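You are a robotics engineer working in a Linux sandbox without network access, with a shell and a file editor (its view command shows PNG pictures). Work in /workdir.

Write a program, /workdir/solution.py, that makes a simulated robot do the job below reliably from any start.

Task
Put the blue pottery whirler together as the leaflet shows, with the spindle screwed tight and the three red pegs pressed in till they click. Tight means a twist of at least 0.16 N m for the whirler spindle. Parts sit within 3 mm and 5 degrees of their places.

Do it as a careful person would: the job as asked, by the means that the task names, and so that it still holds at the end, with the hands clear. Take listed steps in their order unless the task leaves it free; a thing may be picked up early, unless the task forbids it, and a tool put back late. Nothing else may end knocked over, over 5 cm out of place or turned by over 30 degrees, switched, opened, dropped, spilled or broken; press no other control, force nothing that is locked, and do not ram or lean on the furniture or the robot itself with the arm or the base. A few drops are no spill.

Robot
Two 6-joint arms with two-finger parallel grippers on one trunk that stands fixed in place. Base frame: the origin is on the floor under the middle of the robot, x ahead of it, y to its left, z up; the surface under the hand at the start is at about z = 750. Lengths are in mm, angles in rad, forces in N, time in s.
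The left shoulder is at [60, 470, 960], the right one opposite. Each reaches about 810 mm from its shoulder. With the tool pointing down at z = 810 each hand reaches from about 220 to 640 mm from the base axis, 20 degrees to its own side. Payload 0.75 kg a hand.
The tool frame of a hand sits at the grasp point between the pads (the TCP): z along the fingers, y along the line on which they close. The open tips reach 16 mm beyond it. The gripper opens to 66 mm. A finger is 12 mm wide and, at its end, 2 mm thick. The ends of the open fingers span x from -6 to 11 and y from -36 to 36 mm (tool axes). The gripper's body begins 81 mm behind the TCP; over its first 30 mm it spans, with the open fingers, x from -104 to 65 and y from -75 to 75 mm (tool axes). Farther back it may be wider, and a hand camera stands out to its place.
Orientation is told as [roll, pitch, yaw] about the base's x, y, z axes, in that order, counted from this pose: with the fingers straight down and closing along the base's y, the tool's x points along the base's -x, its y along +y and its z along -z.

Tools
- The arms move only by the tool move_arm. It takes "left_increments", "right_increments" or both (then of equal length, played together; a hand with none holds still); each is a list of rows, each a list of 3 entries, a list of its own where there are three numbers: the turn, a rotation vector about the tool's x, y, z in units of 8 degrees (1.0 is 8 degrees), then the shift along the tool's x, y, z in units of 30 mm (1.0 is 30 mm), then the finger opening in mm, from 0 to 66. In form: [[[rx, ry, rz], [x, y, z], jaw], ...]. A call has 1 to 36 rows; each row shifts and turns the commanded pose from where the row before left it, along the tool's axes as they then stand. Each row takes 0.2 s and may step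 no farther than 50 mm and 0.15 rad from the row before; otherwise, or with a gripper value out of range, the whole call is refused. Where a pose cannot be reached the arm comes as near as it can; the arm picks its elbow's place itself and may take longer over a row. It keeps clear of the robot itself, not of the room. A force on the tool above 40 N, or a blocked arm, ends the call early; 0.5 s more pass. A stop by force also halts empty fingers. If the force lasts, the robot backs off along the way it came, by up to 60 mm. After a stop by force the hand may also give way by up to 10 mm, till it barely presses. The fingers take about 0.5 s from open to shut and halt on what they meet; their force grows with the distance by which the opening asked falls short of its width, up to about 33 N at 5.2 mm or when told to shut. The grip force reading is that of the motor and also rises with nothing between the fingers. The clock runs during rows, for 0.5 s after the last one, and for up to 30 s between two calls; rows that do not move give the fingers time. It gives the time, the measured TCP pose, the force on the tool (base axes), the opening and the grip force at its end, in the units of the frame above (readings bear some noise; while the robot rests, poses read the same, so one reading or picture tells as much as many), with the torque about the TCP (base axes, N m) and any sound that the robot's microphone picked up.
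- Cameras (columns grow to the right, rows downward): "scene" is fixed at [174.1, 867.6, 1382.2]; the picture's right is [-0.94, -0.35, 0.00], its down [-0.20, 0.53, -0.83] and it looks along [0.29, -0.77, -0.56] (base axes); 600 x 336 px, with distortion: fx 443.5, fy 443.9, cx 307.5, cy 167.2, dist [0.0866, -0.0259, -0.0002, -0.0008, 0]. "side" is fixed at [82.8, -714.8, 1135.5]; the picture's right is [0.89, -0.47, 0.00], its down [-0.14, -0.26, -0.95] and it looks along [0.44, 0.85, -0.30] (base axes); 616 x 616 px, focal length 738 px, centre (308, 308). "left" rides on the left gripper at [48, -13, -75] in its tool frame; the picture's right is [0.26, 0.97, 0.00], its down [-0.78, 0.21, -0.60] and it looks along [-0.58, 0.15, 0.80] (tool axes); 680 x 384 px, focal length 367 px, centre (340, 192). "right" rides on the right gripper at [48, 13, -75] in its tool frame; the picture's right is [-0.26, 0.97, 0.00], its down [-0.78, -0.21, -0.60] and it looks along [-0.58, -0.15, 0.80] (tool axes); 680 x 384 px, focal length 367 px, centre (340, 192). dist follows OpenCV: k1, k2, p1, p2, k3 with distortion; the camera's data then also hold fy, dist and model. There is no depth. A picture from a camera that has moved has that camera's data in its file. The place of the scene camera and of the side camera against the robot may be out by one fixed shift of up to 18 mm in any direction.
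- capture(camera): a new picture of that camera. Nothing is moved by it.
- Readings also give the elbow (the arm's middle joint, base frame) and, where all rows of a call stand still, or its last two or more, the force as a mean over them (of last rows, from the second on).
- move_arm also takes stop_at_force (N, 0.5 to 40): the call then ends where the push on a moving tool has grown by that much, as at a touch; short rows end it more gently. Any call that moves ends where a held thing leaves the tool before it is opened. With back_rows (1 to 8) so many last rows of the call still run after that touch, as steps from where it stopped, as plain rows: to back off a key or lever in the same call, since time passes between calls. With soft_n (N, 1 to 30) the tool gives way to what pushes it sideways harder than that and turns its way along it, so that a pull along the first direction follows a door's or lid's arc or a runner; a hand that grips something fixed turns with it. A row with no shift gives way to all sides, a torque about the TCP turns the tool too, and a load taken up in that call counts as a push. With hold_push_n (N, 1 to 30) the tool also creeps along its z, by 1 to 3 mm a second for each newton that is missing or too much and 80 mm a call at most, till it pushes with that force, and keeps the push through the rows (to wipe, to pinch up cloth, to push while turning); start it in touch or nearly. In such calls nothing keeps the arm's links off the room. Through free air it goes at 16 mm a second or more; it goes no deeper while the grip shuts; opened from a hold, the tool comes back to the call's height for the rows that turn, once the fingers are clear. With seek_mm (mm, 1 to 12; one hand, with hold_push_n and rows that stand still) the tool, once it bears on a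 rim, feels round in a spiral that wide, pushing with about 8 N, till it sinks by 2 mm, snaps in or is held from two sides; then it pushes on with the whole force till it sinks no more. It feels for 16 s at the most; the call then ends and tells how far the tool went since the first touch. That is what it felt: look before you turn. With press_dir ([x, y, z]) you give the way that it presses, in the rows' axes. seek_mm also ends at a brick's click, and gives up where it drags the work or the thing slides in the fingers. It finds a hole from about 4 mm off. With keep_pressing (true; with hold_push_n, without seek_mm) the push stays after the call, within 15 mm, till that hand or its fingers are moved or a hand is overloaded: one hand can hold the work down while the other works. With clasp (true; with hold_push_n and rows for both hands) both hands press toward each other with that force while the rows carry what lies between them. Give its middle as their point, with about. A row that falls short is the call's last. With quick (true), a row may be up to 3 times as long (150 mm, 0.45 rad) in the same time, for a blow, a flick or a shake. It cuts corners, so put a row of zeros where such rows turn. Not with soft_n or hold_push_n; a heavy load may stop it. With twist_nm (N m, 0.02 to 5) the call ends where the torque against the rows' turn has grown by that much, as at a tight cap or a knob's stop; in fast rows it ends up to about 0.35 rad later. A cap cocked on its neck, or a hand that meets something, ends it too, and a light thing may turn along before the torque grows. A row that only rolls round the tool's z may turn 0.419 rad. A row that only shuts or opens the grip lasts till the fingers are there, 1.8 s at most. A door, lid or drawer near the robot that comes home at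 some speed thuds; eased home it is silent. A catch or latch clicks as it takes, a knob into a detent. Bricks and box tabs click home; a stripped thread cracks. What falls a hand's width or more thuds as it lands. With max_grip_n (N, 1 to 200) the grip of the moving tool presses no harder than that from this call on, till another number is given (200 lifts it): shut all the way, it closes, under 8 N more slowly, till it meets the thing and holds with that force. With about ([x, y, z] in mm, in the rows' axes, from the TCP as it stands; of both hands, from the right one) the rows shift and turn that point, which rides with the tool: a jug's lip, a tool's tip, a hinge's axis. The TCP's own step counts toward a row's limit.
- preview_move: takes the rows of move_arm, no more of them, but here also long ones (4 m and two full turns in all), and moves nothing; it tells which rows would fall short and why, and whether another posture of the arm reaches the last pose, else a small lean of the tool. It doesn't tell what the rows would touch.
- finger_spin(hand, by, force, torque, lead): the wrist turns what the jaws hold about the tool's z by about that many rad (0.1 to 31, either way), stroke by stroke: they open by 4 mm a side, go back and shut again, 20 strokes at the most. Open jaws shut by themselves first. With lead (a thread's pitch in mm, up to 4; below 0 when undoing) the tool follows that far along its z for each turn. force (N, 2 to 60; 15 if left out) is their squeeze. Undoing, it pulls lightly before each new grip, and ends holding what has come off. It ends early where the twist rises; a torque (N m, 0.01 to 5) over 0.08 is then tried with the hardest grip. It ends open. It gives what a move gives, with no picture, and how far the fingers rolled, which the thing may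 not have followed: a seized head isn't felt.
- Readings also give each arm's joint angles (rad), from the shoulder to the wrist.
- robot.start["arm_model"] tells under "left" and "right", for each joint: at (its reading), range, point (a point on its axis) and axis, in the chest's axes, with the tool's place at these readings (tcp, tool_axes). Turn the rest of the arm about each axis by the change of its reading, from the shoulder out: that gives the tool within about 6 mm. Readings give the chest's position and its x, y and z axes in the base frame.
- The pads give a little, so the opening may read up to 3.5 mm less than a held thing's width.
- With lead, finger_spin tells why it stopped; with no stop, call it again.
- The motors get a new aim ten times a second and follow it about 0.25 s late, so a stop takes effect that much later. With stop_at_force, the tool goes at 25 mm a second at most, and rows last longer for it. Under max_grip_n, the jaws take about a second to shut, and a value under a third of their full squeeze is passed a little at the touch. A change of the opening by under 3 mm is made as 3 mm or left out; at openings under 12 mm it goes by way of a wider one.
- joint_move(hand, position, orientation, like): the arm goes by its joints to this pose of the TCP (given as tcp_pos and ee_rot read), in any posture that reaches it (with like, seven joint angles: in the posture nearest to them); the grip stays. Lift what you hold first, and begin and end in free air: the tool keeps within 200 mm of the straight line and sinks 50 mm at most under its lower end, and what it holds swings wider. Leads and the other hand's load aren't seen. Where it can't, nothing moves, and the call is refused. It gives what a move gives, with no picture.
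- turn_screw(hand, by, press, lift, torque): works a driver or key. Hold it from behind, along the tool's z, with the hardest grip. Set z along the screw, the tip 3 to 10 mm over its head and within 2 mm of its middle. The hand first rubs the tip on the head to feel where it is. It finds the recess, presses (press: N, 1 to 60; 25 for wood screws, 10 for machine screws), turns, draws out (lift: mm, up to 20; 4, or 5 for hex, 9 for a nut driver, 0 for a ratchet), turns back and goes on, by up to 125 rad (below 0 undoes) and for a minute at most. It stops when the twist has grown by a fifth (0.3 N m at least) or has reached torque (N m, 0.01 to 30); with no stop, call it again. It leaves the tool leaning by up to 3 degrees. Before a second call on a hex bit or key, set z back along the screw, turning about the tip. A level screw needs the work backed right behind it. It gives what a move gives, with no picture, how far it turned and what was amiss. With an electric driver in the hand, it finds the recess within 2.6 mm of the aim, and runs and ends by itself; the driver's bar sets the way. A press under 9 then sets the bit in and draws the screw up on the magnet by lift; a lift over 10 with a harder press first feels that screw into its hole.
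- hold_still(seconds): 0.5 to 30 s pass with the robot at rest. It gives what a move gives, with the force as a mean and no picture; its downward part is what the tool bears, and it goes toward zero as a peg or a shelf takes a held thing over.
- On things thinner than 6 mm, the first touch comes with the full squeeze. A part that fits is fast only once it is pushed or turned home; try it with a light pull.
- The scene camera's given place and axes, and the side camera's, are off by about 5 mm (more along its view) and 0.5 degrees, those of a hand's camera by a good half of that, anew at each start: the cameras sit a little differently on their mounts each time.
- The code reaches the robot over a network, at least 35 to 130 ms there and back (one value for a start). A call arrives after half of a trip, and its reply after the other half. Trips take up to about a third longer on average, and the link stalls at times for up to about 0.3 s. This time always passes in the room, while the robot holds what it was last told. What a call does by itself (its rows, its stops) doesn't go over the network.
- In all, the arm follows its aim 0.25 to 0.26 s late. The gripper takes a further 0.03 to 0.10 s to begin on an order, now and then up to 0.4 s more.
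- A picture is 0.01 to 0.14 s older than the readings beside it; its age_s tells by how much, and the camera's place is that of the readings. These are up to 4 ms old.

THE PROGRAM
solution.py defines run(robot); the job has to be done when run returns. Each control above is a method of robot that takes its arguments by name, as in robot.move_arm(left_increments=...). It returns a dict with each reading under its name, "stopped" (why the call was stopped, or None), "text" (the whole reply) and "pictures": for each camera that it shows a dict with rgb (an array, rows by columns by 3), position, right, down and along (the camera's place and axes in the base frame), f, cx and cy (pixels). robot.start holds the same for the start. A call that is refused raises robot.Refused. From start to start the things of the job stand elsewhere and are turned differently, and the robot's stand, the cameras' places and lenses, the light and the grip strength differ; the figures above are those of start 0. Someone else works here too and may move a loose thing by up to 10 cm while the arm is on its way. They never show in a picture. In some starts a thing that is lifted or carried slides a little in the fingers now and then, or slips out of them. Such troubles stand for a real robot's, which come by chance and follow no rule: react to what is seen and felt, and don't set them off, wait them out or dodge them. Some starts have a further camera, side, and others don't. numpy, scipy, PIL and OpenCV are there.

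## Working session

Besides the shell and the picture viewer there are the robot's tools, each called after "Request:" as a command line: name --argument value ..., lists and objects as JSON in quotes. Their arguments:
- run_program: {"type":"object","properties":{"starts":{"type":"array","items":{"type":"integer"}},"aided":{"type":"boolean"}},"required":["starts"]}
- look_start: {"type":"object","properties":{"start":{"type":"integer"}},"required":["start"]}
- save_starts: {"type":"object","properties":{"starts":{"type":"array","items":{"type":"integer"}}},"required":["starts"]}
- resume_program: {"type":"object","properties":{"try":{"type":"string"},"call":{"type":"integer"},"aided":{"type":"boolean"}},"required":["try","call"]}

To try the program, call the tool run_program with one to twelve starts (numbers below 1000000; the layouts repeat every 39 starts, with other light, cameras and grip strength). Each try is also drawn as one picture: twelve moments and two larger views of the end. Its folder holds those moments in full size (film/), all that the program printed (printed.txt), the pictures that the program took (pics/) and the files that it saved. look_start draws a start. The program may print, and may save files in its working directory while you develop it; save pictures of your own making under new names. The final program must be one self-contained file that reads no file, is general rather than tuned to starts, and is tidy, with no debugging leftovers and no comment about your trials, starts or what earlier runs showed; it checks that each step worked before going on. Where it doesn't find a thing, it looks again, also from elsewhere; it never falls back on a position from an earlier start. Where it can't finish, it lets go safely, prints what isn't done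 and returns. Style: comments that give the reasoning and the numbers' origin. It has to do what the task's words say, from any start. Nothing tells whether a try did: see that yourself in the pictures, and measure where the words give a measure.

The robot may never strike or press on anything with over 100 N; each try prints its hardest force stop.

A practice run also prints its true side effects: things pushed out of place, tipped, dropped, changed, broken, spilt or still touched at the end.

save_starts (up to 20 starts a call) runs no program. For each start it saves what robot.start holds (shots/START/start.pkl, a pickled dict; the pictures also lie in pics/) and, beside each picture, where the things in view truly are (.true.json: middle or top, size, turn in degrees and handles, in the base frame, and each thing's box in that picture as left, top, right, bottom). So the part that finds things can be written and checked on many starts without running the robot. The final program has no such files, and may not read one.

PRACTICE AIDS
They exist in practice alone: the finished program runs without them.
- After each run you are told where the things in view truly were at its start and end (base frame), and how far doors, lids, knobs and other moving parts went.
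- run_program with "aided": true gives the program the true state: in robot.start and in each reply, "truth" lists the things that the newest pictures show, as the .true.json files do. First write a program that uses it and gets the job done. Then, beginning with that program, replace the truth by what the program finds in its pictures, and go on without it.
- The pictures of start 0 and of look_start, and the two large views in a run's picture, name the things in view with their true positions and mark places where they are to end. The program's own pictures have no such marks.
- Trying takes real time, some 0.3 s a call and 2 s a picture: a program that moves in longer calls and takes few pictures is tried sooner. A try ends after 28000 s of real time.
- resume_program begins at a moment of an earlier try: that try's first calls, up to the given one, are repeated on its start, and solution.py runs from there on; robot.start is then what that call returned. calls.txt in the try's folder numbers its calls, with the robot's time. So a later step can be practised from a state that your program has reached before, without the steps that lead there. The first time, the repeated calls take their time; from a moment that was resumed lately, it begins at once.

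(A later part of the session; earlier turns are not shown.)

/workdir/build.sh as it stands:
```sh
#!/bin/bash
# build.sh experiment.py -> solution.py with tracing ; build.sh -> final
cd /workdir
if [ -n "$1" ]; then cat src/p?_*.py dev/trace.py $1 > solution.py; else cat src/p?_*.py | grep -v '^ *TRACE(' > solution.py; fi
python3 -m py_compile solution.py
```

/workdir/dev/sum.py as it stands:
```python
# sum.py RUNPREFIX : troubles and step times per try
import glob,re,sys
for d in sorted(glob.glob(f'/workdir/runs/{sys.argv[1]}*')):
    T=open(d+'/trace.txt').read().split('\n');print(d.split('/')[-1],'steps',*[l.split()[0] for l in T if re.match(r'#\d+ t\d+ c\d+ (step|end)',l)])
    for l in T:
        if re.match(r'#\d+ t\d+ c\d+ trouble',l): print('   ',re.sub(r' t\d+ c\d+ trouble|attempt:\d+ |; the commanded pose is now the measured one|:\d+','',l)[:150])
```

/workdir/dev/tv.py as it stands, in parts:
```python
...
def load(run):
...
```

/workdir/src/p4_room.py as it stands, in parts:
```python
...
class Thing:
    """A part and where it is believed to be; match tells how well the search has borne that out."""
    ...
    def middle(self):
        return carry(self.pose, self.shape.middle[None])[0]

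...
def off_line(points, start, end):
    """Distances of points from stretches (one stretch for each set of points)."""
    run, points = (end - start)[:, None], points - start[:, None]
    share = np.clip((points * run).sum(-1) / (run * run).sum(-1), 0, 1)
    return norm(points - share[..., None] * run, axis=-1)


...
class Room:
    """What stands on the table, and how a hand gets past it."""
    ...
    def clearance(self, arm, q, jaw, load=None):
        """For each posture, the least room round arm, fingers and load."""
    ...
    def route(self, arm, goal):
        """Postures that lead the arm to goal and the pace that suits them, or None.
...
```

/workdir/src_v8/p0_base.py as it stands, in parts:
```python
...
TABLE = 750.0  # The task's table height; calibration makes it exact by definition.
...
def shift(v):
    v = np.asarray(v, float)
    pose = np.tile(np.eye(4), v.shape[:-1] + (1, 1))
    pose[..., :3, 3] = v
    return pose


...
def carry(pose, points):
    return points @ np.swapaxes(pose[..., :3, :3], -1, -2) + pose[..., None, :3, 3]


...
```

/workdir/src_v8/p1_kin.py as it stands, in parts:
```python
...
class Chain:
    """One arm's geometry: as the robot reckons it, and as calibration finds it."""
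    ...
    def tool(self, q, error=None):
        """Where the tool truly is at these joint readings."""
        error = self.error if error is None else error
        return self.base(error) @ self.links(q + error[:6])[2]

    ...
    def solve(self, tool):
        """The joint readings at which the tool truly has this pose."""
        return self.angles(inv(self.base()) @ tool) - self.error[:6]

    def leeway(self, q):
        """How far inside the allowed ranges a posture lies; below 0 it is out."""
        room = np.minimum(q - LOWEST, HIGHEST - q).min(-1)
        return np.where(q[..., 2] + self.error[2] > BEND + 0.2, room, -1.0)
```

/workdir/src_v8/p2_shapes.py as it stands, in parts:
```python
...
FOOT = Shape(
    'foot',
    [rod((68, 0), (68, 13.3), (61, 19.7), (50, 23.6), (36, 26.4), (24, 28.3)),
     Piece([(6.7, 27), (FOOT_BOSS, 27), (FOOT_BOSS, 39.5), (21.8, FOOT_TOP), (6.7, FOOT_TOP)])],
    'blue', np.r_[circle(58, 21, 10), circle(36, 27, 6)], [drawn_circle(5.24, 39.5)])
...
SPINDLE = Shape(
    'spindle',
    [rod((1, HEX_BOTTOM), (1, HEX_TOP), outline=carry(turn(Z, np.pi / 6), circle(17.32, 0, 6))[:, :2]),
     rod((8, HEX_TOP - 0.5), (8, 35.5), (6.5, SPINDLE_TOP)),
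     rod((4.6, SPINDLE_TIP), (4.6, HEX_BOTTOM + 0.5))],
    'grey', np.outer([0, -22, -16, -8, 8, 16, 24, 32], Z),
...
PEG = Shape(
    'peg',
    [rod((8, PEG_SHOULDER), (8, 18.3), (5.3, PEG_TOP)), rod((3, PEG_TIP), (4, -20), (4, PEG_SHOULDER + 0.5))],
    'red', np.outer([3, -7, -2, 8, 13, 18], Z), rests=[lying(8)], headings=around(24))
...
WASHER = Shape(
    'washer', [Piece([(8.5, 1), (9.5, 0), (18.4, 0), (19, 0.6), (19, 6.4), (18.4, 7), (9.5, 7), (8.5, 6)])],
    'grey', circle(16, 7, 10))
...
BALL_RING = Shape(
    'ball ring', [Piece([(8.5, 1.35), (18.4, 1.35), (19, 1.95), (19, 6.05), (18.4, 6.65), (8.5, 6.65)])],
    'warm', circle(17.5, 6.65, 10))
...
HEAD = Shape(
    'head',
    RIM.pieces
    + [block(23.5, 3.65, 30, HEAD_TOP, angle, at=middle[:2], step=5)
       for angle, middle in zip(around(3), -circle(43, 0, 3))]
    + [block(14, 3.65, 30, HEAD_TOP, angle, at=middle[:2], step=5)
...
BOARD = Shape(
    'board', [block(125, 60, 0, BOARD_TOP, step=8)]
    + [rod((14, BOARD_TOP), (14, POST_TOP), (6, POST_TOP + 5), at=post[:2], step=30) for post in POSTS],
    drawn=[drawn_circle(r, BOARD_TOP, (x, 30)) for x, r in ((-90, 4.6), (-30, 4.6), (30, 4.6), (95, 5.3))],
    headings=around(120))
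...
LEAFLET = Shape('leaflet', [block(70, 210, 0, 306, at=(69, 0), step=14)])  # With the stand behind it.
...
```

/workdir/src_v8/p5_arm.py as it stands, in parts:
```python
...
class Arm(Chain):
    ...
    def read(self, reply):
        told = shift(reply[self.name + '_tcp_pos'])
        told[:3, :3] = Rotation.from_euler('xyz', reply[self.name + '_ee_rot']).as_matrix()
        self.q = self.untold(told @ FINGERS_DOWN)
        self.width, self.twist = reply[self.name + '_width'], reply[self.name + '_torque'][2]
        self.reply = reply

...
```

```bash
cd /workdir && cp -r src src_v9 && cat dev/e15.py && ./build.sh dev/e15.py
```

```text
_run=run
def run(robot):
    try: _run(Counted(robot))
    except Exception as x: print('CRASH',repr(x),where())
    TRACE('end');save_log()
```

Request:
run_program --starts '[353,386,383,349]'

```text
start 353: the program ran to its end; ended at 873 s after 428 calls; force stops 0; side effects: none; picture: runs/059_start353/film.png
truly, at the start (base frame, mm): bearing washer middle [360.0, -115.0, 779.0], turned 90.0 degrees; ball ring middle [435.0, -115.0, 780.0], turned 90.0 degrees; bearing washer middle [510.0, -115.0, 779.0], turned 90.0 degrees; spoked whirler head middle [451.0, 317.0, 770.0], turned -125.0 degrees; whirler spindle middle [326.0, 122.0, 763.0], turned 99.0 degrees; centring peg middle [501.0, -187.0, 758.0], turned -138.0 degrees; centring peg middle [567.0, 13.0, 758.0], turned -150.0 degrees; centring peg middle [317.0, 45.0, 758.0], turned -164.0 degrees; whirler parts board middle [450.0, -85.0, 765.0], turned -90.0 degrees; cast whirler foot middle [460.0, 115.0, 771.0], turned -90.0 degrees
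truly, at the end (base frame, mm): bearing washer middle [461.0, 115.0, 811.0], turned 133.0 degrees; ball ring middle [460.0, 116.0, 819.0], turned -159.0 degrees; bearing washer middle [460.0, 116.0, 826.0], turned -159.0 degrees; spoked whirler head middle [460.0, 116.0, 850.0], turned -40.0 degrees; whirler spindle middle [460.0, 116.0, 821.0], turned 78.0 degrees; centring peg middle [479.0, 64.0, 880.0], turned 165.0 degrees; centring peg middle [405.0, 125.0, 880.0], turned -151.0 degrees; centring peg middle [495.0, 158.0, 880.0], turned -116.0 degrees
Done: spindle screwed tight
Done: first washer
Done: ball ring
Done: second washer
Done: head
Done: first peg
Done: second peg
Done: third peg

start 386: the program ran to its end; ended at 991 s after 475 calls; force stops 0; side effects: none; picture: runs/059_start386/film.png
truly, at the start (base frame, mm): bearing washer middle [390.0, -147.0, 779.0], turned 95.0 degrees; ball ring middle [465.0, -141.0, 780.0], turned 95.0 degrees; bearing washer middle [540.0, -135.0, 779.0], turned 95.0 degrees; spoked whirler head middle [430.0, 314.0, 770.0], turned 94.0 degrees; whirler spindle middle [616.0, -122.0, 771.0], turned -15.0 degrees; centring peg middle [615.0, 81.0, 758.0], turned -165.0 degrees; centring peg middle [341.0, 138.0, 758.0], turned 116.0 degrees; centring peg middle [587.0, 28.0, 758.0], turned 100.0 degrees; whirler parts board middle [478.0, -110.0, 765.0], turned -85.0 degrees; cast whirler foot middle [460.0, 115.0, 771.0], turned -90.0 degrees
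truly, at the end (base frame, mm): bearing washer middle [457.0, 113.0, 811.0], turned -152.0 degrees; ball ring middle [457.0, 112.0, 819.0], turned 29.0 degrees; bearing washer middle [458.0, 112.0, 826.0], turned 58.0 degrees; spoked whirler head middle [457.0, 113.0, 850.0], turned 169.0 degrees; whirler spindle middle [457.0, 112.0, 821.0], turned 121.0 degrees; centring peg middle [510.0, 130.0, 880.0], turned -64.0 degrees; centring peg middle [446.0, 58.0, 880.0], turned 174.0 degrees; centring peg middle [416.0, 149.0, 880.0], turned -139.0 degrees
Done: spindle screwed tight
Done: first washer
Done: ball ring
Done: second washer
Done: head
Done: first peg
Done: second peg
Done: third peg

start 383: the program ran to its end; ended at 1049 s after 481 calls; force stops 0; side effects: none; picture: runs/059_start383/film.png
truly, at the start (base frame, mm): bearing washer middle [356.0, -221.0, 779.0], turned 89.0 degrees; ball ring middle [431.0, -223.0, 780.0], turned 89.0 degrees; bearing washer middle [506.0, -225.0, 779.0], turned 89.0 degrees; spoked whirler head middle [547.0, 211.0, 770.0], turned -36.0 degrees; whirler spindle middle [371.0, -48.0, 763.0], turned -52.0 degrees; centring peg middle [530.0, -294.0, 758.0], turned 101.0 degrees; centring peg middle [436.0, -297.0, 758.0], turned 152.0 degrees; centring peg middle [377.0, 64.0, 758.0], turned -167.0 degrees; cast whirler foot middle [510.0, 15.0, 771.0], turned -90.0 degrees; whirler parts board middle [446.0, -194.0, 765.0], turned -91.0 degrees; leaflet middle [783.0, -67.0, 883.0], turned -93.0 degrees
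truly, at the end (base frame, mm): bearing washer middle [397.0, 48.0, 826.0], turned -117.0 degrees; ball ring middle [397.0, 48.0, 819.0], turned -147.0 degrees; bearing washer middle [397.0, 48.0, 811.0], turned -147.0 degrees; spoked whirler head middle [397.0, 48.0, 850.0], turned -57.0 degrees; whirler spindle middle [397.0, 48.0, 821.0], turned 35.0 degrees; centring peg middle [400.0, -8.0, 880.0], turned -7.0 degrees; centring peg middle [444.0, 78.0, 880.0], turned -144.0 degrees; centring peg middle [348.0, 73.0, 880.0], turned -154.0 degrees
Done: spindle screwed tight
Done: first washer
Done: ball ring
Done: second washer
Done: head
Done: first peg
Done: second peg
Done: third peg

start 349: the program ran to its end; ended at 999 s after 515 calls; force stops 0; side effects: none; picture: runs/059_start349/film.png
truly, at the start (base frame, mm): bearing washer middle [316.0, -145.0, 779.0], turned 88.0 degrees; ball ring middle [391.0, -147.0, 780.0], turned 88.0 degrees; bearing washer middle [466.0, -149.0, 779.0], turned 88.0 degrees; spoked whirler head middle [380.0, 317.0, 770.0], turned -135.0 degrees; whirler spindle middle [598.0, 152.0, 763.0], turned 6.0 degrees; centring peg middle [593.0, -14.0, 758.0], turned -41.0 degrees; centring peg middle [404.0, -12.0, 758.0], turned -37.0 degrees; centring peg middle [559.0, 296.0, 758.0], turned 35.0 degrees; whirler parts board middle [407.0, -118.0, 765.0], turned -92.0 degrees; cast whirler foot middle [460.0, 115.0, 771.0], turned -90.0 degrees
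truly, at the end (base frame, mm): bearing washer middle [457.0, 116.0, 826.0], turned 108.0 degrees; ball ring middle [457.0, 116.0, 819.0], turned 23.0 degrees; bearing washer middle [456.0, 116.0, 811.0], turned -1.0 degrees; spoked whirler head middle [456.0, 116.0, 850.0], turned -159.0 degrees; whirler spindle middle [457.0, 116.0, 821.0], turned -86.0 degrees; centring peg middle [476.0, 64.0, 880.0], turned -94.0 degrees; centring peg middle [401.0, 125.0, 880.0], turned 31.0 degrees; centring peg middle [491.0, 158.0, 880.0], turned 57.0 degrees
Done: spindle screwed tight
Trouble: stopped in row 8 (right hand): the held thing left the tool; the commanded pose is now the measured one
Done: first washer
Trouble: stopped in row 4 (left hand): the held thing left the tool; the commanded pose is now the measured one
Done: ball ring
Done: second washer
Trouble: stopped in row 5 (left hand): the held thing left the tool; the commanded pose is now the measured one
Done: head
Done: first peg
Done: second peg
Done: third peg
```

```bash
cd /workdir && python3 dev/sum.py 059 | head -80
```

```text
059_start349 steps #45 #169 #239 #293 #320 #409 #444 #479 #511 #515
    #183 stopped in row 8 (right hand): the held thing left the tool slip_on insert travel go
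    #250 stopped in row 4 (left hand): the held thing left the tool slip_on fetch take line go
    #351 stopped in row 5 (left hand): the held thing left the tool slip_on insert travel go
059_start353 steps #45 #150 #182 #214 #247 #332 #363 #392 #424 #428
059_start383 steps #55 #208 #239 #264 #293 #356 #388 #441 #477 #481
059_start386 steps #61 #179 #211 #238 #276 #368 #400 #431 #471 #475
```

View /workdir/runs/059_start349/film.png

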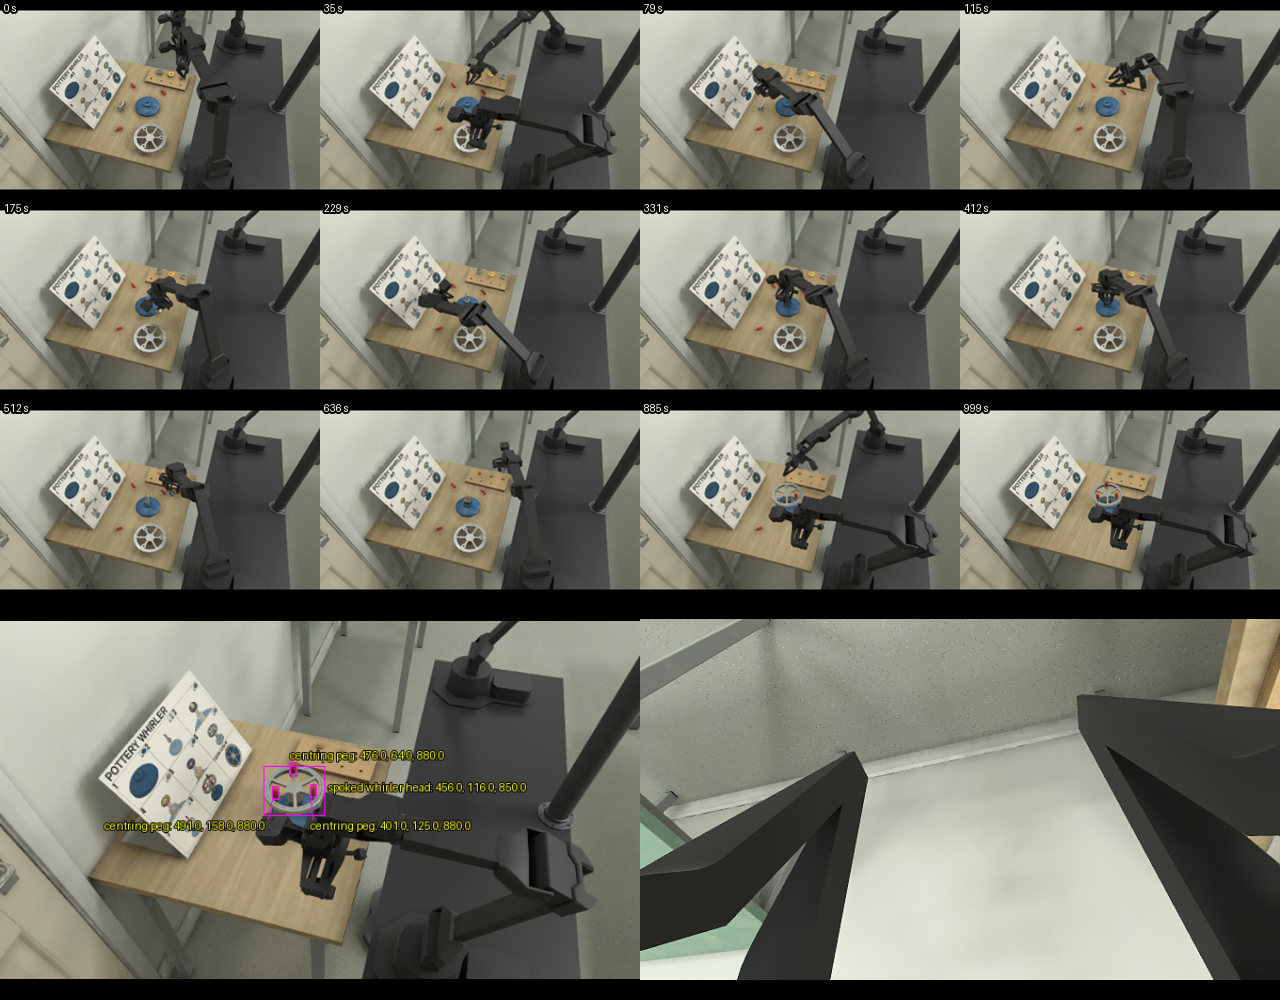

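```bash
cd /workdir && cat dev/dry2.py; ls /tmp/carry | wc -l; cat src/p1*; sed -n 1,140p src/p6*
```

```text
# dry run of the job's planning on layouts from truth: dry.py seed layouts...
exec(open('/workdir/dev/plan1.py').read().replace('Hands.__new__(Hands)','Dry.__new__(Dry)'))
out=[];last=[]
TRACE=lambda *a:last.append(a)
class Dry(Job):
    def travel(s,arm,goal):
        for mover,target in ((arm.other,PARKED),(arm,goal)):
            if np.abs(mover.q-target).max()>.001:
                if s.room.route(mover,target) is None: out.append('NOWAY');pickle.dump((mover.name,mover.q,target,mover.error,mover.width,mover.load and (mover.load.shape.name,mover.load.pose),[(t.shape.name,t.pose) for t in s.room.things]),open(f'/tmp/noway_{seed}_{i}_{len(out)}.pkl','wb'))
                elif mover.load:
                    way,pace=s.room.route(mover,target);Q=np.concatenate([np.linspace(a,b,12) for a,b in zip([mover.q]+way,way)])
                    P=carry(mover.tool(Q)@mover.load.pose,mover.load.shape.middle[None])[:,0];F=P*[1,1,0]
                    pickle.dump((mover.name,mover.q,target,mover.error,mover.width,(mover.load.shape.name,mover.load.pose),[(t.shape.name,t.pose) for t in s.room.things]),open(f'/tmp/carry/{seed}_{i}_{len(out)}.pkl','wb'));out[-1]+=f"<{off_line(F[None],F[:1],F[-1:]+1e-6).max():.0f},{P[:,2].max()-max(P[0,2],P[-1,2]):.0f}{'' if len(way)==7 else 'J'}{'s'*(pace<20)}>"
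                mover.q=target.copy()
    def grasp(s,arm,thing,hold,spin):
        arm.width=66.;s.travel(arm,arm.solve(thing.pose@spin@hold.entry@LAST_LOOK))
        p=[l for l in last if l[0] in('plan','drag')][-1]
        out.append(f"{thing.shape.name[:2]}{arm.name[0].upper()}{p[2]:.1f}"+(f'(w{hold.thickness:.0f}j{hold.jaw:.0f})' if hold.cost>.45 else ''))
        arm.q=arm.solve(thing.pose@spin@hold.entry);s.room.things.remove(thing)
        arm.load,arm.hold,arm.width=Thing(thing.shape,inv(spin@hold.tool)),hold,hold.thickness;arm.load.part=thing;arm.bare_sag=0
    def line(s,arm,goal,*a,**k): arm.q=arm.solve(goal)
    def lower(s,arm,place,low,*a): arm.q=arm.solve(place@inv(arm.load.pose));return 0
    def lay_down(s,arm,rests): Job.lay_down(s,arm,rests);out[-1]+='>'+'b'*int(spot(rests[0])[2]>772)
    def look_at_whirler(s,*a): pass
    def put(s,arm,places,entry):
        place=s.best_put(arm,places);s.travel(arm,arm.solve(shift((entry+22)*Z)@place@inv(arm.load.pose)));s.lower(arm,place,0)
        s.stack.append(arm.load.part);s.let_go(arm,place)
seed=int(sys.argv[1])
for i in map(int,sys.argv[2:]):
    e=world(i);e.stack=[];e.head=None;e.astray=[];e.left.other,e.right.other=e.right,e.left;e.room.unknown=25;rng=np.random.default_rng(seed*100+i)
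    for a in e.arms:
        a.grip=lambda *x:0;a.bend=lambda *x:0;a.force=0;a.sag=0;type(a).pose=property(lambda a:a.tool(a.q))
        if seed: a.error=rng.normal(size=18)*ERROR_SIZES*.7;a.error[12:14]=rng.normal(size=2)*5
    out=[];t0=time.time();f0=e.foot.middle.copy();r=e.room
    try:
        e.bring_within(556);out.append(f'[{apart(f0,e.foot.middle):.0f}]')
        sp=r.of(SPINDLE)[0];pl=e.seat(SPINDLE_START)[None];e.put(e.fetch(sp,pl),pl,2)
        W=r.of(WASHER)
        for p in (W[0],r.of(BALL_RING)[0],W[1],r.of(HEAD)[0]):
            if p.shape is HEAD: e.ready_pegs()
            h=e.next_height();pl=e.head_places() if p.shape is HEAD else e.seat(h)[None];e.put(e.fetch(p,pl),pl,SHAFT_TOP-h)
        e.head=p
        for peg in sorted(r.of(PEG),key=lambda p:p.middle[1]): e.put(e.fetch(peg,e.free_bosses()),e.free_bosses(),11)
    except Trouble as x:
        p=[l for l in last if l[0] in('plan','drag')][-1];out.append(f'FAIL {x} {p[1].middle[:2].round() if p[0]=="plan" else p[1]}')
    print(i,f'{time.time()-t0:.0f}s',' '.join(out),flush=True)
169
# ---------------------------------------------------------------- kinematics

# Link lengths, the upper arm's built-in bend and the ranges are those of
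# robot.start["arm_model"]. The elbow is kept from stretching and the wrist from
# straightening, because near those singular postures the arm does not follow well.
UPPER_ARM, BEND, FOREARM, HAND = 305.85, 0.196, 300.0, 199.7
LOWEST = np.array([-1.7, -1.6, 0.55, -2.7, 0.28, -2.95])
HIGHEST = np.array([1.7, 1.2, 2.7, 2.7, 2.05, 2.95])
FINGERS_DOWN = turn(Y, np.pi)

# How far an arm may be from its model: joint zeros (the task speaks of 2 to 6
# degrees in all), the camera on its mount (half of 5 mm and 0.5 degrees, with a
# reserve), and the shoulder against the table.
ERROR_SIZES = np.r_[np.array([1.5, 1.5, 1.5, 3, 2, 2.5]) * DEG,
                    [3.0] * 3, [0.3 * DEG] * 3,
                    1.0, 1.0, 3.0, [0.2 * DEG] * 2, 1e-5]


class Chain:
    """One arm's geometry: as the robot reckons it, and as calibration finds it."""

    def __init__(self, name):
        self.side = s = {'left': -1.0, 'right': 1.0}[name]
        self.shoulder = shift([60, -470 * s, 960])
        # The camera's place on the gripper, as given in the task.
        axes = [[-0.256 * s, 0.9667, 0], [-0.7756, -0.2054 * s, -0.597], [-0.577, -0.1528 * s, 0.8023]]
        self.mount = frame(np.transpose(axes), [48.2, 12.8 * s, -74.7])
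        self.error = np.zeros(len(ERROR_SIZES))
        self.shunned = []  # Tool poses that have led to trouble.

    def links(self, q):
        """Elbow, wrist and tool, from the shoulder."""
        upper = turn(Z, self.side * q[..., 0]) @ turn(Y, q[..., 1] + BEND)
        elbow = upper @ shift(Z * UPPER_ARM) @ turn(Y, q[..., 2] - BEND)
        wrist = elbow @ shift(Z * FOREARM) @ turn(Z, self.side * q[..., 3])
        tool = wrist @ turn(Y, q[..., 4]) @ turn(Z, self.side * q[..., 5]) @ shift(Z * HAND)
        return elbow, wrist, tool

    def angles(self, tool):
        """The inverse of links (elbow up, wrist bent forward), and whether it reaches."""
        wrist = spot(tool) - HAND * tool[..., :3, 2]
        cosine = ((wrist ** 2).sum(-1) - UPPER_ARM ** 2 - FOREARM ** 2) / (2 * UPPER_ARM * FOREARM)
        fold = np.arccos(np.clip(cosine, -1, 1))
        waist = np.arctan2(wrist[..., 1], wrist[..., 0])
        pitch = (np.arctan2(norm(wrist[..., :2], axis=-1), wrist[..., 2])
                 - np.arctan2(FOREARM * np.sin(fold), UPPER_ARM + FOREARM * np.cos(fold)))
        rest = turn(Y, -pitch - fold) @ turn(Z, -waist) @ tool
        return np.stack([self.side * waist, pitch - BEND, fold + BEND,
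                         self.side * np.arctan2(rest[..., 1, 2], rest[..., 0, 2]), lean(rest),
                         self.side * np.arctan2(rest[..., 2, 1], -rest[..., 2, 0])], -1)

    def told(self, q):
        """The tool pose that the robot would report at these joint readings."""
        return self.shoulder @ self.links(q)[2]

    def untold(self, pose):
        return self.angles(inv(self.shoulder) @ pose)

    def base(self, error=None):
        return nudge(self.shoulder, (self.error if error is None else error)[12:])

    def tool(self, q, error=None):
        """Where the tool truly is at these joint readings."""
        error = self.error if error is None else error
        return self.base(error) @ self.links(q + error[:6])[2]

    def lens(self, error=None):
        """The camera in the tool's frame."""
        return nudge(self.mount, (self.error if error is None else error)[6:12])

    def camera(self, q, error=None):
        return self.tool(q, error) @ self.lens(error)

    def solve(self, tool):
        """The joint readings at which the tool truly has this pose."""
        return self.angles(inv(self.base()) @ tool) - self.error[:6]

    def leeway(self, q):
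        """How far inside the allowed ranges a posture lies; below 0 it is out."""
        room = np.minimum(q - LOWEST, HIGHEST - q).min(-1)
        return np.where(q[..., 2] + self.error[2] > BEND + 0.2, room, -1.0)


# ------------------------------------------- looking: calibration and search

WORK_AREA = 220, 300  # The parts are laid out up to this far in x and y from a point just right of the foot.


def area(step, *heights):
    """Places all over the stretch that the hands can reach, on the table or this high over it."""
    return grid(np.arange(200, 760, step), np.arange(-400, 580, step), TABLE + np.array(heights or [0]))


def ray(pixel):
    """A pixel's direction in a hand camera's frame."""
    return unit(np.r_[np.array(pixel) - (340, 192), 367.4])


def resting(shape):
    """How well a part's pose is known from the top it rests on, before a fit; the spindle lies at a slant."""
    height, tilt = {PEG: (1.5, 0.7), SPINDLE: (1.5, 5)}.get(shape, (0.7, 0.5))
    return doubt([10, 10, height, tilt, tilt, 15])


class Eyes:
    """Moves the hands about to look: calibrates the arms and finds the parts."""

    def __init__(self, robot):
        self.robot, self.room = robot, Room(unknown=HEAD_TOP + 10, wall=540.0)
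        self.left, self.right = Arm(robot, 'left'), Arm(robot, 'right')
        self.left.other, self.right.other = self.right, self.left
        views = [View(robot.start['pictures'][arm.name], arm) for arm in (self.left, self.right)]
        self.optics = views[0]  # Both cameras are built alike, so any view tells what another would show.
        # A hand whose camera gives a blank picture cannot be calibrated, so it stays out of the work.
        self.views = [view for view in views if view.rgb.std() > 8]
        self.arms = [view.arm for view in self.views]
        self.foot, self.work_area = None, area(10).mean(0)
        self.chance = np.random.default_rng(0)

    def travel(self, arm, goal):
        """Take the arm to a posture; the other one waits out of the way."""
        for mover, target in ((arm.other, PARKED), (arm, goal)):
            if np.abs(mover.q - target).max() > (0.06 if mover is not arm else 0.001):
                if mover.adrift and not mover.load and self.room.clearance(mover, mover.q[None], mover.width)[0] > 15:
                    mover.anchor()
                route = self.room.route(mover, target)
                if route is None:
                    raise Trouble(f'no free way for the {mover.name} hand')
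                mover.go(*route)

    def look(self, arm):
        view = View(self.robot.capture(camera=arm.name)['pictures'][arm.name], arm)
        self.views = self.views[-30:] + [view]
        return view

    def stands(self, arm, target, distances, steepest=90, flattest=40, count=1500):
        """Random postures in which the target shows between the open fingertips."""
        pick = self.chance.uniform
        aim = ray((340, 125))
        cameras = (shift(target) @ turn(Z, pick(-np.pi, np.pi, count))
                   @ turn(Y, (90 - pick(flattest, steepest, count)) * DEG) @ shift(np.outer(pick(*distances, count), Z))
                   @ turn(Z, pick(-np.pi, np.pi, count)) @ FINGERS_DOWN @ turn(np.cross(aim, Z)))
        q = arm.solve(cameras @ inv(arm.lens()))
        return q[arm.leeway(q) > 0.03]

    def go_to_best(self, arm, postures, costs, margin=20.0):
        """Go to the cheapest of the postures that is clear and can be got to; an empty hand opens there."""
        order = np.argsort(costs)[:400]
        for first in range(0, len(order), 40):
            batch = postures[order[first:first + 40]]
            for goal in batch[self.room.clearance(arm, batch, OPEN, arm.load) > margin][:4]:
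                if self.room.route(arm, goal) is not None:
                    self.travel(arm, goal)
                    if arm.jaw != OPEN and not arm.load:
                        arm.grip(OPEN)
                    return True
        return False

    # The fingertips give each camera's place on its hand, and the foot, seen from
    # several sides, gives the joints' zeros: in truth it stays where it is.

    def see_fingers(self, arm, view):
        """The middle of the open fingertips in the camera's frame."""
        view.free[:] = 1
        guess = best_poses([view], OpenFingers, view.tool[None], grid(*[spread(12, 2)] * 3), 1.5, 1)[0][1]
        fit = Fit(OpenFingers, guess, [view], doubt([5, 5, 5, 0.3, 0.3, 0.3]), 2)
        if fit.match < 0.5:
            return None
        arm.error[6:9] += (spot(view.tool) - spot(fit.pose)) @ view.tool[:3, :3]
        return carry(inv(view.camera) @ fit.pose, FINGERTIP * Z[None])[0]

    def see_foot(self, view):
        """The foot's fit in a view whose place may still be centimetres off, or None."""
        loose = doubt([30, 30, 30, 5, 5, 0.1])
        fits = [Fit(FOOT, pose, [view], loose, 6)
                for height in (-20, -7, 7, 20) for _, pose in scan([view], [view.free], FOOT, area(6, height), 6)[:1]]
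        fits = [fit for fit in fits if fit.match > 0.4 and fit.tint > 0.45 and fit.visible > 0.45]
        if not fits:
            return None
        # The dome's outline fits nearly as well at other tilts, so those are tried too.
        best = max(fits, key=lambda fit: fit.match * fit.visible ** 0.3)
        fits = [Fit(FOOT, nudge(best.pose, np.r_[0, 0, 0, tilt]), [view], loose, 4) for tilt in circle(3 * DEG, 0, 4)]
        best = max(fits + [best], key=lambda fit: fit.match)
        return best if best.match > 0.68 else None

    def adjust(self, tips, sightings):
        """Least squares for both arms' errors and the foot's place; gives the covariance and each sighting's misfit."""
        size = len(ERROR_SIZES)
        scales = np.r_[ERROR_SIZES, ERROR_SIZES, 100, 100]
        owners, q, seen, weights = (np.array(column) for column in zip(*sightings))

        def misfits(state):
            values, rows, feet = state * scales, [state[:-2]], seen.copy()
            for arm, error in ((self.left, values[:size]), (self.right, values[size:-2])):
                if tips.get(arm) is not None:
                    rows.append((carry(arm.lens(error), tips[arm][None])[0] - FINGERTIP * Z) / 0.35)
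                if arm in owners:
                    feet[owners == arm] = arm.camera(q[owners == arm], error) @ seen[owners == arm]
            off = np.c_[spot(feet) - np.r_[values[-2:], TABLE], -feet[:, 1, 2], feet[:, 0, 2]]
            return np.concatenate(rows + [(weights @ off[..., None]).ravel()])

        state = np.r_[self.left.error, self.right.error, self.foot.middle[:2]] / scales
        for _ in range(5):
            misfit = misfits(state)
            slopes = np.array([misfits(state + 1e-4 * step) - misfit for step in np.eye(len(state))]).T / 1e-4
            trust = 1 / (1 + (misfit / 4) ** 2)  # A poor sighting must not drag the rest along.
            covariance = inv(slopes.T @ (slopes * trust[:, None]) + 1e-6 * np.eye(len(state)))
            state -= covariance @ slopes.T @ (trust * misfit)
        values = state * scales
        self.left.error, self.right.error = values[:size], values[size:-2]
        self.foot.pose = shift(np.r_[values[-2:], TABLE])
        return covariance * np.outer(scales, scales), norm(misfit[-5 * len(q):].reshape(-1, 5), axis=1)

    def telling_stands(self, arm, covariance):
        """Postures to see the foot from, and how little each would tell about this arm."""
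        size = len(ERROR_SIZES)
        own = np.r_[np.arange(size) + (size if arm is self.right else 0), -2, -1]
        q = self.stands(arm, self.foot.middle, (215, 400), flattest=28, count=5000)[:500]
        seen = inv(arm.camera(q)) @ self.foot.pose
        slopes = [between(self.foot.pose, arm.camera(q, arm.error + 1e-3 * step) @ seen) / 1e-3 / step.sum()
                  for step in np.diag(ERROR_SIZES)]
        slopes = np.stack(slopes + [np.tile(-axis, (len(q), 1)) for axis in np.eye(6)[:2]], 2)
        noise = np.outer(norm(spot(seen), axis=1) / 250, [0.4, 0.4, 0.6, 0.3 * DEG, 0.3 * DEG])
```

```bash
cd /workdir && cat dev/plan1.py | head -30; cat > dev/carry1.py <<'EOF'
exec(open('/workdir/dev/plan1.py').read())
import glob
shapes={s.name:s for s in (PEG,SPINDLE,WASHER,BALL_RING,HEAD,FOOT,BOARD,LEAFLET)}
def case(f):
    name,q,goal,error,width,(sh,pose),things=pickle.load(open(f,'rb'))
    arm=Chain(name);arm.q,arm.error,arm.width,arm.load=q,error,width,Thing(shapes[sh],pose);arm.name=name
    return arm,goal,Room([Thing(shapes[n],p) for n,p in things],25)
def rate(arm,goal,room):
    way,pace=room.route(arm,goal);Q=np.concatenate([np.linspace(a,b,12) for a,b in zip([arm.q]+way,way)])
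    P=carry(arm.tool(Q)@arm.load.pose,arm.load.shape.middle[None])[:,0];F=P*[1,1,0]
    return off_line(F[None],F[:1],F[-1:]+1e-6).max(),P[:,2].max()-max(P[0,2],P[-1,2]),len(way),pace,P[:,0].min()-room.front,P[:,2].max()-TABLE
if __name__=='__main__' and len(sys.argv)>1:
  for f in sorted(glob.glob('/tmp/carry/*.pkl')):
    arm,goal,room=case(f)
    if arm.load.shape is not PEG: continue
    r=rate(arm,goal,room)
    if r[2]!=7:
        shares=np.linspace(0,1,8);q=np.linspace(arm.q,goal,8);tools=arm.tool(q)
        mid=carry(tools@arm.load.pose,arm.load.shape.middle[None])[:,0];st=np.linspace(mid[0],mid[-1],8)
        way=arm.solve(shift(st+np.outer(np.minimum(4*np.minimum(shares,1-shares),1)*60,Z)-mid)@tools)
        print(f[11:],arm.name,np.round(r),'dq',(goal-arm.q).round(1),'dev',np.abs(way-q).max().round(2),'lee',arm.leeway(way).min().round(2),'clr',room.clearance(arm,way,arm.width,arm.load).round())
EOF
OMP_NUM_THREADS=1 timeout 500 python3 dev/carry1.py x
```

```text
# offline planning over the layouts, from truth
exec(open('/workdir/dev/tv.py').read())
TRACE=lambda *a:0
def world(i):
    e=Hands.__new__(Hands);e.room=Room(unknown=0);e.chance=np.random.default_rng(0)
    e.left,e.right=e.arms=Fake('left'),Fake('right')
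    for a in e.arms: a.q=PARKED.copy();a.load=None;a.jaw=66
    T=truth(f'start{i}');seen=set()
    ft=[t for t in T if 'foot' in t['name']][0]['centre']
    for t in T:
        n=t['name'].split()[-1];c=np.array(t['centre']);yaw=t['yaw']*DEG
        if (n,tuple(c)) in seen: continue
        seen.add((n,tuple(c)))
        if n=='foot': e.foot=th=Thing(FOOT,shift([*c[:2],750]))
        elif n=='head': th=Thing(HEAD,shift([*c[:2],750])@turn(Z,yaw))
        elif n=='board': th=Thing(BOARD,shift([*c[:2],750])@turn(Z,yaw+np.pi/2))
        elif n in('washer','ring'): th=Thing(WASHER if n=='washer' else BALL_RING,shift([*c[:2],776]))
        elif n in('peg','spindle'): th=Thing(PEG if n=='peg' else SPINDLE,shift(c)@turn(Z,yaw+(np.pi if n=='peg' else -np.pi/2))@turn(Y,t['tilt']*DEG))
        elif n=='leaflet': th=Thing(LEAFLET,shift([c[0]-92,c[1],750])@turn(Z,yaw+np.pi/2)@LEANING)
        e.room.things.append(th)
    if not e.room.of(LEAFLET): e.room.things.append(Thing(LEAFLET,shift([ft[0]+195,ft[1],750])@LEANING))
    return e
1_10_10.pkl right [ 49.  58.   3.  30.  92. 221.] dq [-0.2 -0.  -0.3  1.3 -0.3  0.9] dev 0.31 lee 0.23 clr [24. 10. 21. 32. 43. 55. 42. 22.]
1_10_11.pkl left [114.  86.   3.  30. -27. 249.] dq [-0.2  0.4 -1.2 -0.4  0.9 -2.9] dev 0.16 lee 0.34 clr [15.  6.  5.  5. 15. 26. 42. 22.]
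1_10_12.pkl left [ 36. 139.   3.  30.  97. 302.] dq [ 0.7  0.1 -0.6 -1.3 -0.1  1.1] dev 0.43 lee 0.12 clr [10. 14. 21. 12. 12. 26. 36. 22.]
1_10_6.pkl left [ 17. 161.   3.  30.  97. 224.] dq [ 0.4 -0.7  1.4 -1.2 -0.4 -2.9] dev 0.17 lee 0.12 clr [23. 25. 19. 15. 25. 36. 42. 28.]
1_11_10.pkl left [ 24.   8.   2.  30.  69. 172.] dq [-0.3  0.  -0.4 -0.2 -0.1 -3.8] dev 0.13 lee 0.39 clr [23.  7. 10. 10. 25. 34. 37. 22.]
1_11_6.pkl left [ 45. 171.   3.  30.  69. 234.] dq [ 0.4 -0.4  0.8 -0.3  0.2  2.1] dev 0.15 lee 0.14 clr [23. 36. 29.  7. -3. 25. 36. 31.]
1_12_10.pkl left [ 33. 135.   3.  30. 129. 298.] dq [-0.7  0.2 -0.9  2.3  1.1 -0.5] dev 0.43 lee 0.15 clr [13. 15. 18. 12. 25. 30. 42. 22.]
1_13_10.pkl left [ 72.  54.   2.  30. -52. 217.] dq [ 0.2  0.3 -0.9 -2.3  1.2  1.1] dev 0.46 lee 0.16 clr [14. 16. 39. 41. 47. 57. 43. 22.]
1_13_11.pkl left [ 21. 128.   3.  30. 218. 291.] dq [ 0.7  0.  -0.4 -1.7  0.6  0.7] dev 0.63 lee 0.08 clr [25. 10. 21. 32. 43. 55. 42. 22.]
1_18_10.pkl left [127. 178.   4.  30.  64. 341.] dq [ 0.8  0.3 -1.  -1.7  0.4  1. ] dev 0.46 lee 0.31 clr [20. 18. 21. 14. 25. 32. 41. 22.]
1_18_9.pkl left [114.  89.   3.  30. -22. 252.] dq [ 0.4  0.5 -1.3 -2.2  0.9  0.9] dev 0.46 lee 0.28 clr [21.  3.  3.  6. 21. 29. 42. 22.]
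1_1_11.pkl right [ 71.  46.   3.  30.   3. 209.] dq [-0.1 -0.1 -0.3  1.5 -0.5  0.2] dev 0.37 lee 0.36 clr [25. 27. 46. 35. 42. 55. 42. 22.]
1_27_10.pkl left [ 22.  94.   3.  30.  98. 257.] dq [-0.   0.1 -0.2 -0.5  1.  -2.3] dev 0.19 lee 0.38 clr [24. 31. 24. 35. 46. 56. 42. 22.]
1_27_11.pkl left [125. 129.   3.  30. 111. 292.] dq [ 0.7  0.2 -0.8 -1.4  0.3  1.4] dev 0.39 lee 0.13 clr [20. 12. 21. 17. 25. 30. 40. 22.]
1_27_12.pkl left [ 49. 251.   4.  30.  82. 414.] dq [ 0.2  0.4 -1.2  0.2  0.6 -3.7] dev 0.2 lee 0.38 clr [27. 19. 29. 25. 17. 25. 35. 22.]
1_27_7.pkl left [159. 201.   3.  30.  57. 264.] dq [ 0.3 -0.5  1.  -0.9  0.2 -3.5] dev 0.19 lee 0.3 clr [19. 33. 33. 22.  8. 25. 30. 23.]
1_2_11.pkl left [ 75.  57.   3.  14.  -6. 220.] dq [ 0.3  0.4 -1.2 -2.3  0.9  1.1] dev 0.49 lee 0.28 clr [12.  4.  7.  5. 16. 28. 43. 22.]
1_2_12.pkl left [ 48. 142.   3.  30.  69. 305.] dq [ 0.7  0.2 -0.8 -1.3 -0.1  1.1] dev 0.41 lee 0.24 clr [20. 25. 25. 25. 20. 25. 38. 22.]
1_33_10.pkl left [ 61.  60.   3.  30.  38. 223.] dq [-0.1  0.3 -0.9 -0.1  0.1 -3.9] dev 0.17 lee 0.37 clr [13. 22. 26. 25. 25. 29. 35. 22.]
1_33_9.pkl left [  8.   5.   2.  30.  63. 168.] dq [ 0.1  0.4 -0.8 -0.6  0.5 -2.8] dev 0.15 lee 0.3 clr [20. 18. 22. 28. 33. 41. 41. 22.]
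1_34_8.pkl left [ 15.   8.   2.  14.  82. 171.] dq [ 0.1  0.5 -1.1 -0.1  1.2 -2.6] dev 0.19 lee 0.16 clr [25.  5. 22. 35. 43. 44. 42. 22.]
1_35_10.pkl right [ 27.  57.   2.  14.  91. 220.] dq [-0.3 -0.1 -0.2  1.4 -0.4  0.7] dev 0.36 lee 0.25 clr [23.  8. 21. 32. 43. 55. 42. 22.]
1_35_11.pkl left [ 25. 130.   3.  30.  69. 293.] dq [-0.3 -0.  -0.3 -0.2  0.  -3.7] dev 0.13 lee 0.42 clr [23. 12. 10.  9. 25. 37. 38. 22.]
1_35_12.pkl left [210. 187.   4.  30.  67. 351.] dq [ 0.7  0.4 -1.1 -1.7  0.4  0.9] dev 0.46 lee 0.2 clr [23. 18. 21. 11. 12. 25. 40. 22.]
1_38_13.pkl right [179.  60.   3.  30.  63. 223.] dq [-0.  -0.1  0.1  0.5  0.2  3.1] dev 0.13 lee 0.33 clr [21. -6. 22. 36. 47. 57. 43. 22.]
1_5_10.pkl left [ 25. 118.   3.  30. 121. 281.] dq [ 0.8 -0.1 -0.1 -1.7  0.7  0.6] dev 0.58 lee 0.07 clr [23.  9. 21. 32. 43. 51. 42. 22.]
1_5_11.pkl left [154. 142.   3.  30. 139. 305.] dq [ 0.6 -0.  -0.4 -1.4 -0.   1.1] dev 0.53 lee 0.03 clr [20. 11. 21. 32. 43. 55. 42. 22.]
1_6_10.pkl left [204. 125.   3.  30.  28. 288.] dq [-0.  -0.  -0.2 -0.1  0.7 -2.7] dev 0.12 lee 0.41 clr [20.  6. 22. 35. 46. 56. 42. 22.]
1_6_12.pkl left [108.  91.   3.  30. -30. 254.] dq [ 0.7  0.4 -1.1 -1.7  0.4  0.8] dev 0.47 lee 0.17 clr [23. 15. 21.  8. 12. 26. 42. 22.]
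1_7_10.pkl right [ 53.  62.   3.  30.  40. 225.] dq [ 0.2  0.2 -0.4 -1.5  0.1 -1. ] dev 0.27 lee 0.29 clr [25. 25. 24. 34. 44. 55. 42. 22.]
1_7_9.pkl right [ 47.  53.   3.  30. 135. 216.] dq [-0.2 -0.1 -0.2  0.7 -0.3 -4.4] dev 0.17 lee 0.32 clr [20.  9. 22. 33. 44. 55. 42. 22.]
1_8_11.pkl left [ 24. 132.   3.  30.  69. 295.] dq [ 0.6  0.  -0.5 -1.3 -0.1  1.2] dev 0.44 lee 0.12 clr [10. 19. 25. 32. 43. 46. 42. 22.]
1_9_11.pkl left [109.  86.   3.  30. -24. 250.] dq [ 0.5  0.3 -1.  -1.8  0.6  1. ] dev 0.5 lee 0.2 clr [19. 10. 21. 25. 26. 42. 42. 22.]
```

```bash
cd /workdir && cat > dev/carry2.py <<'EOF'
import sys;mode=sys.argv[1];sys.argv=sys.argv[:1]
exec(open('/workdir/dev/carry1.py').read())
def plateau(arm, goal):
    shares = np.r_[0, np.linspace(0, 1, 7), 1]
    q = arm.q + np.outer(shares, goal - arm.q)
    tools = arm.tool(q)
    middles = carry(tools @ arm.load.pose, arm.load.shape.middle[None])[:, 0]
    straight = middles[0] + np.outer(shares, middles[-1] - middles[0])
    for rise in range(0, 260, 20):
        lifts = np.minimum(rise, straight[:, 2].max() + rise / 2 - straight[:, 2])*np.r_[0,[1]*7,0]
        way = arm.solve(shift(straight + np.outer(lifts, Z) - middles) @ tools)
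        if np.abs(way - q).max() < 0.8:
            yield list(way[1:])
old=Room.low_ways
def both(arm,goal):
    for a,b in itertools.zip_longest(old(arm,goal),plateau(arm,goal)):
        if a: yield a
        if b: yield b
Room.low_ways=staticmethod({'old':old,'plateau':plateau,'both':both}[mode])
R={}
t0=time.time()
for f in sorted(glob.glob('/tmp/carry/*.pkl')):
    arm,goal,room=case(f)
    R.setdefault(arm.load.shape.name,[]).append(rate(arm,goal,room))
for k,v in R.items():
    v=np.array(v);print(mode,k,len(v),'joint',(v[:,2]<7).sum(),'slow',(v[:,3]<20).sum(),'side',v[:,0].mean().round(),v[:,0].max().round(),'top',v[:,5].mean().round(),v[:,5].max().round(),'front<20',(v[:,4]<20).sum())
print(time.time()-t0)
EOF
export OMP_NUM_THREADS=1; (timeout 550 python3 dev/carry2.py old > /tmp/c_old.txt; timeout 300 python3 dev/carry2.py both > /tmp/c_both.txt) & timeout 550 python3 dev/carry2.py plateau; wait; cat /tmp/c_old.txt /tmp/c_both.txt
```

```text
plateau peg 81 joint 15 slow 3 side 17.0 210.0 top 174.0 351.0 front<20 5
plateau spindle 20 joint 1 slow 0 side 3.0 17.0 top 115.0 232.0 front<20 0
plateau washer 34 joint 0 slow 0 side 1.0 2.0 top 143.0 143.0 front<20 0
plateau ball ring 17 joint 0 slow 0 side 1.0 1.0 top 143.0 143.0 front<20 0
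plateau head 17 joint 0 slow 0 side 1.0 1.0 top 159.0 159.0 front<20 0
23.67928385734558
old peg 81 joint 33 slow 3 side 31.0 210.0 top 188.0 414.0 front<20 10
old spindle 20 joint 1 slow 0 side 2.0 17.0 top 115.0 232.0 front<20 0
old washer 34 joint 0 slow 0 side 1.0 1.0 top 148.0 153.0 front<20 0
old ball ring 17 joint 0 slow 0 side 1.0 1.0 top 151.0 153.0 front<20 0
old head 17 joint 0 slow 0 side 1.0 1.0 top 167.0 179.0 front<20 0
34.19445204734802
both peg 81 joint 12 slow 3 side 16.0 210.0 top 172.0 351.0 front<20 5
both spindle 20 joint 1 slow 0 side 2.0 17.0 top 114.0 232.0 front<20 0
both washer 34 joint 0 slow 0 side 1.0 2.0 top 141.0 143.0 front<20 0
both ball ring 17 joint 0 slow 0 side 1.0 1.0 top 142.0 143.0 front<20 0
both head 17 joint 0 slow 0 side 1.0 1.0 top 157.0 159.0 front<20 0
27.302072286605835
```

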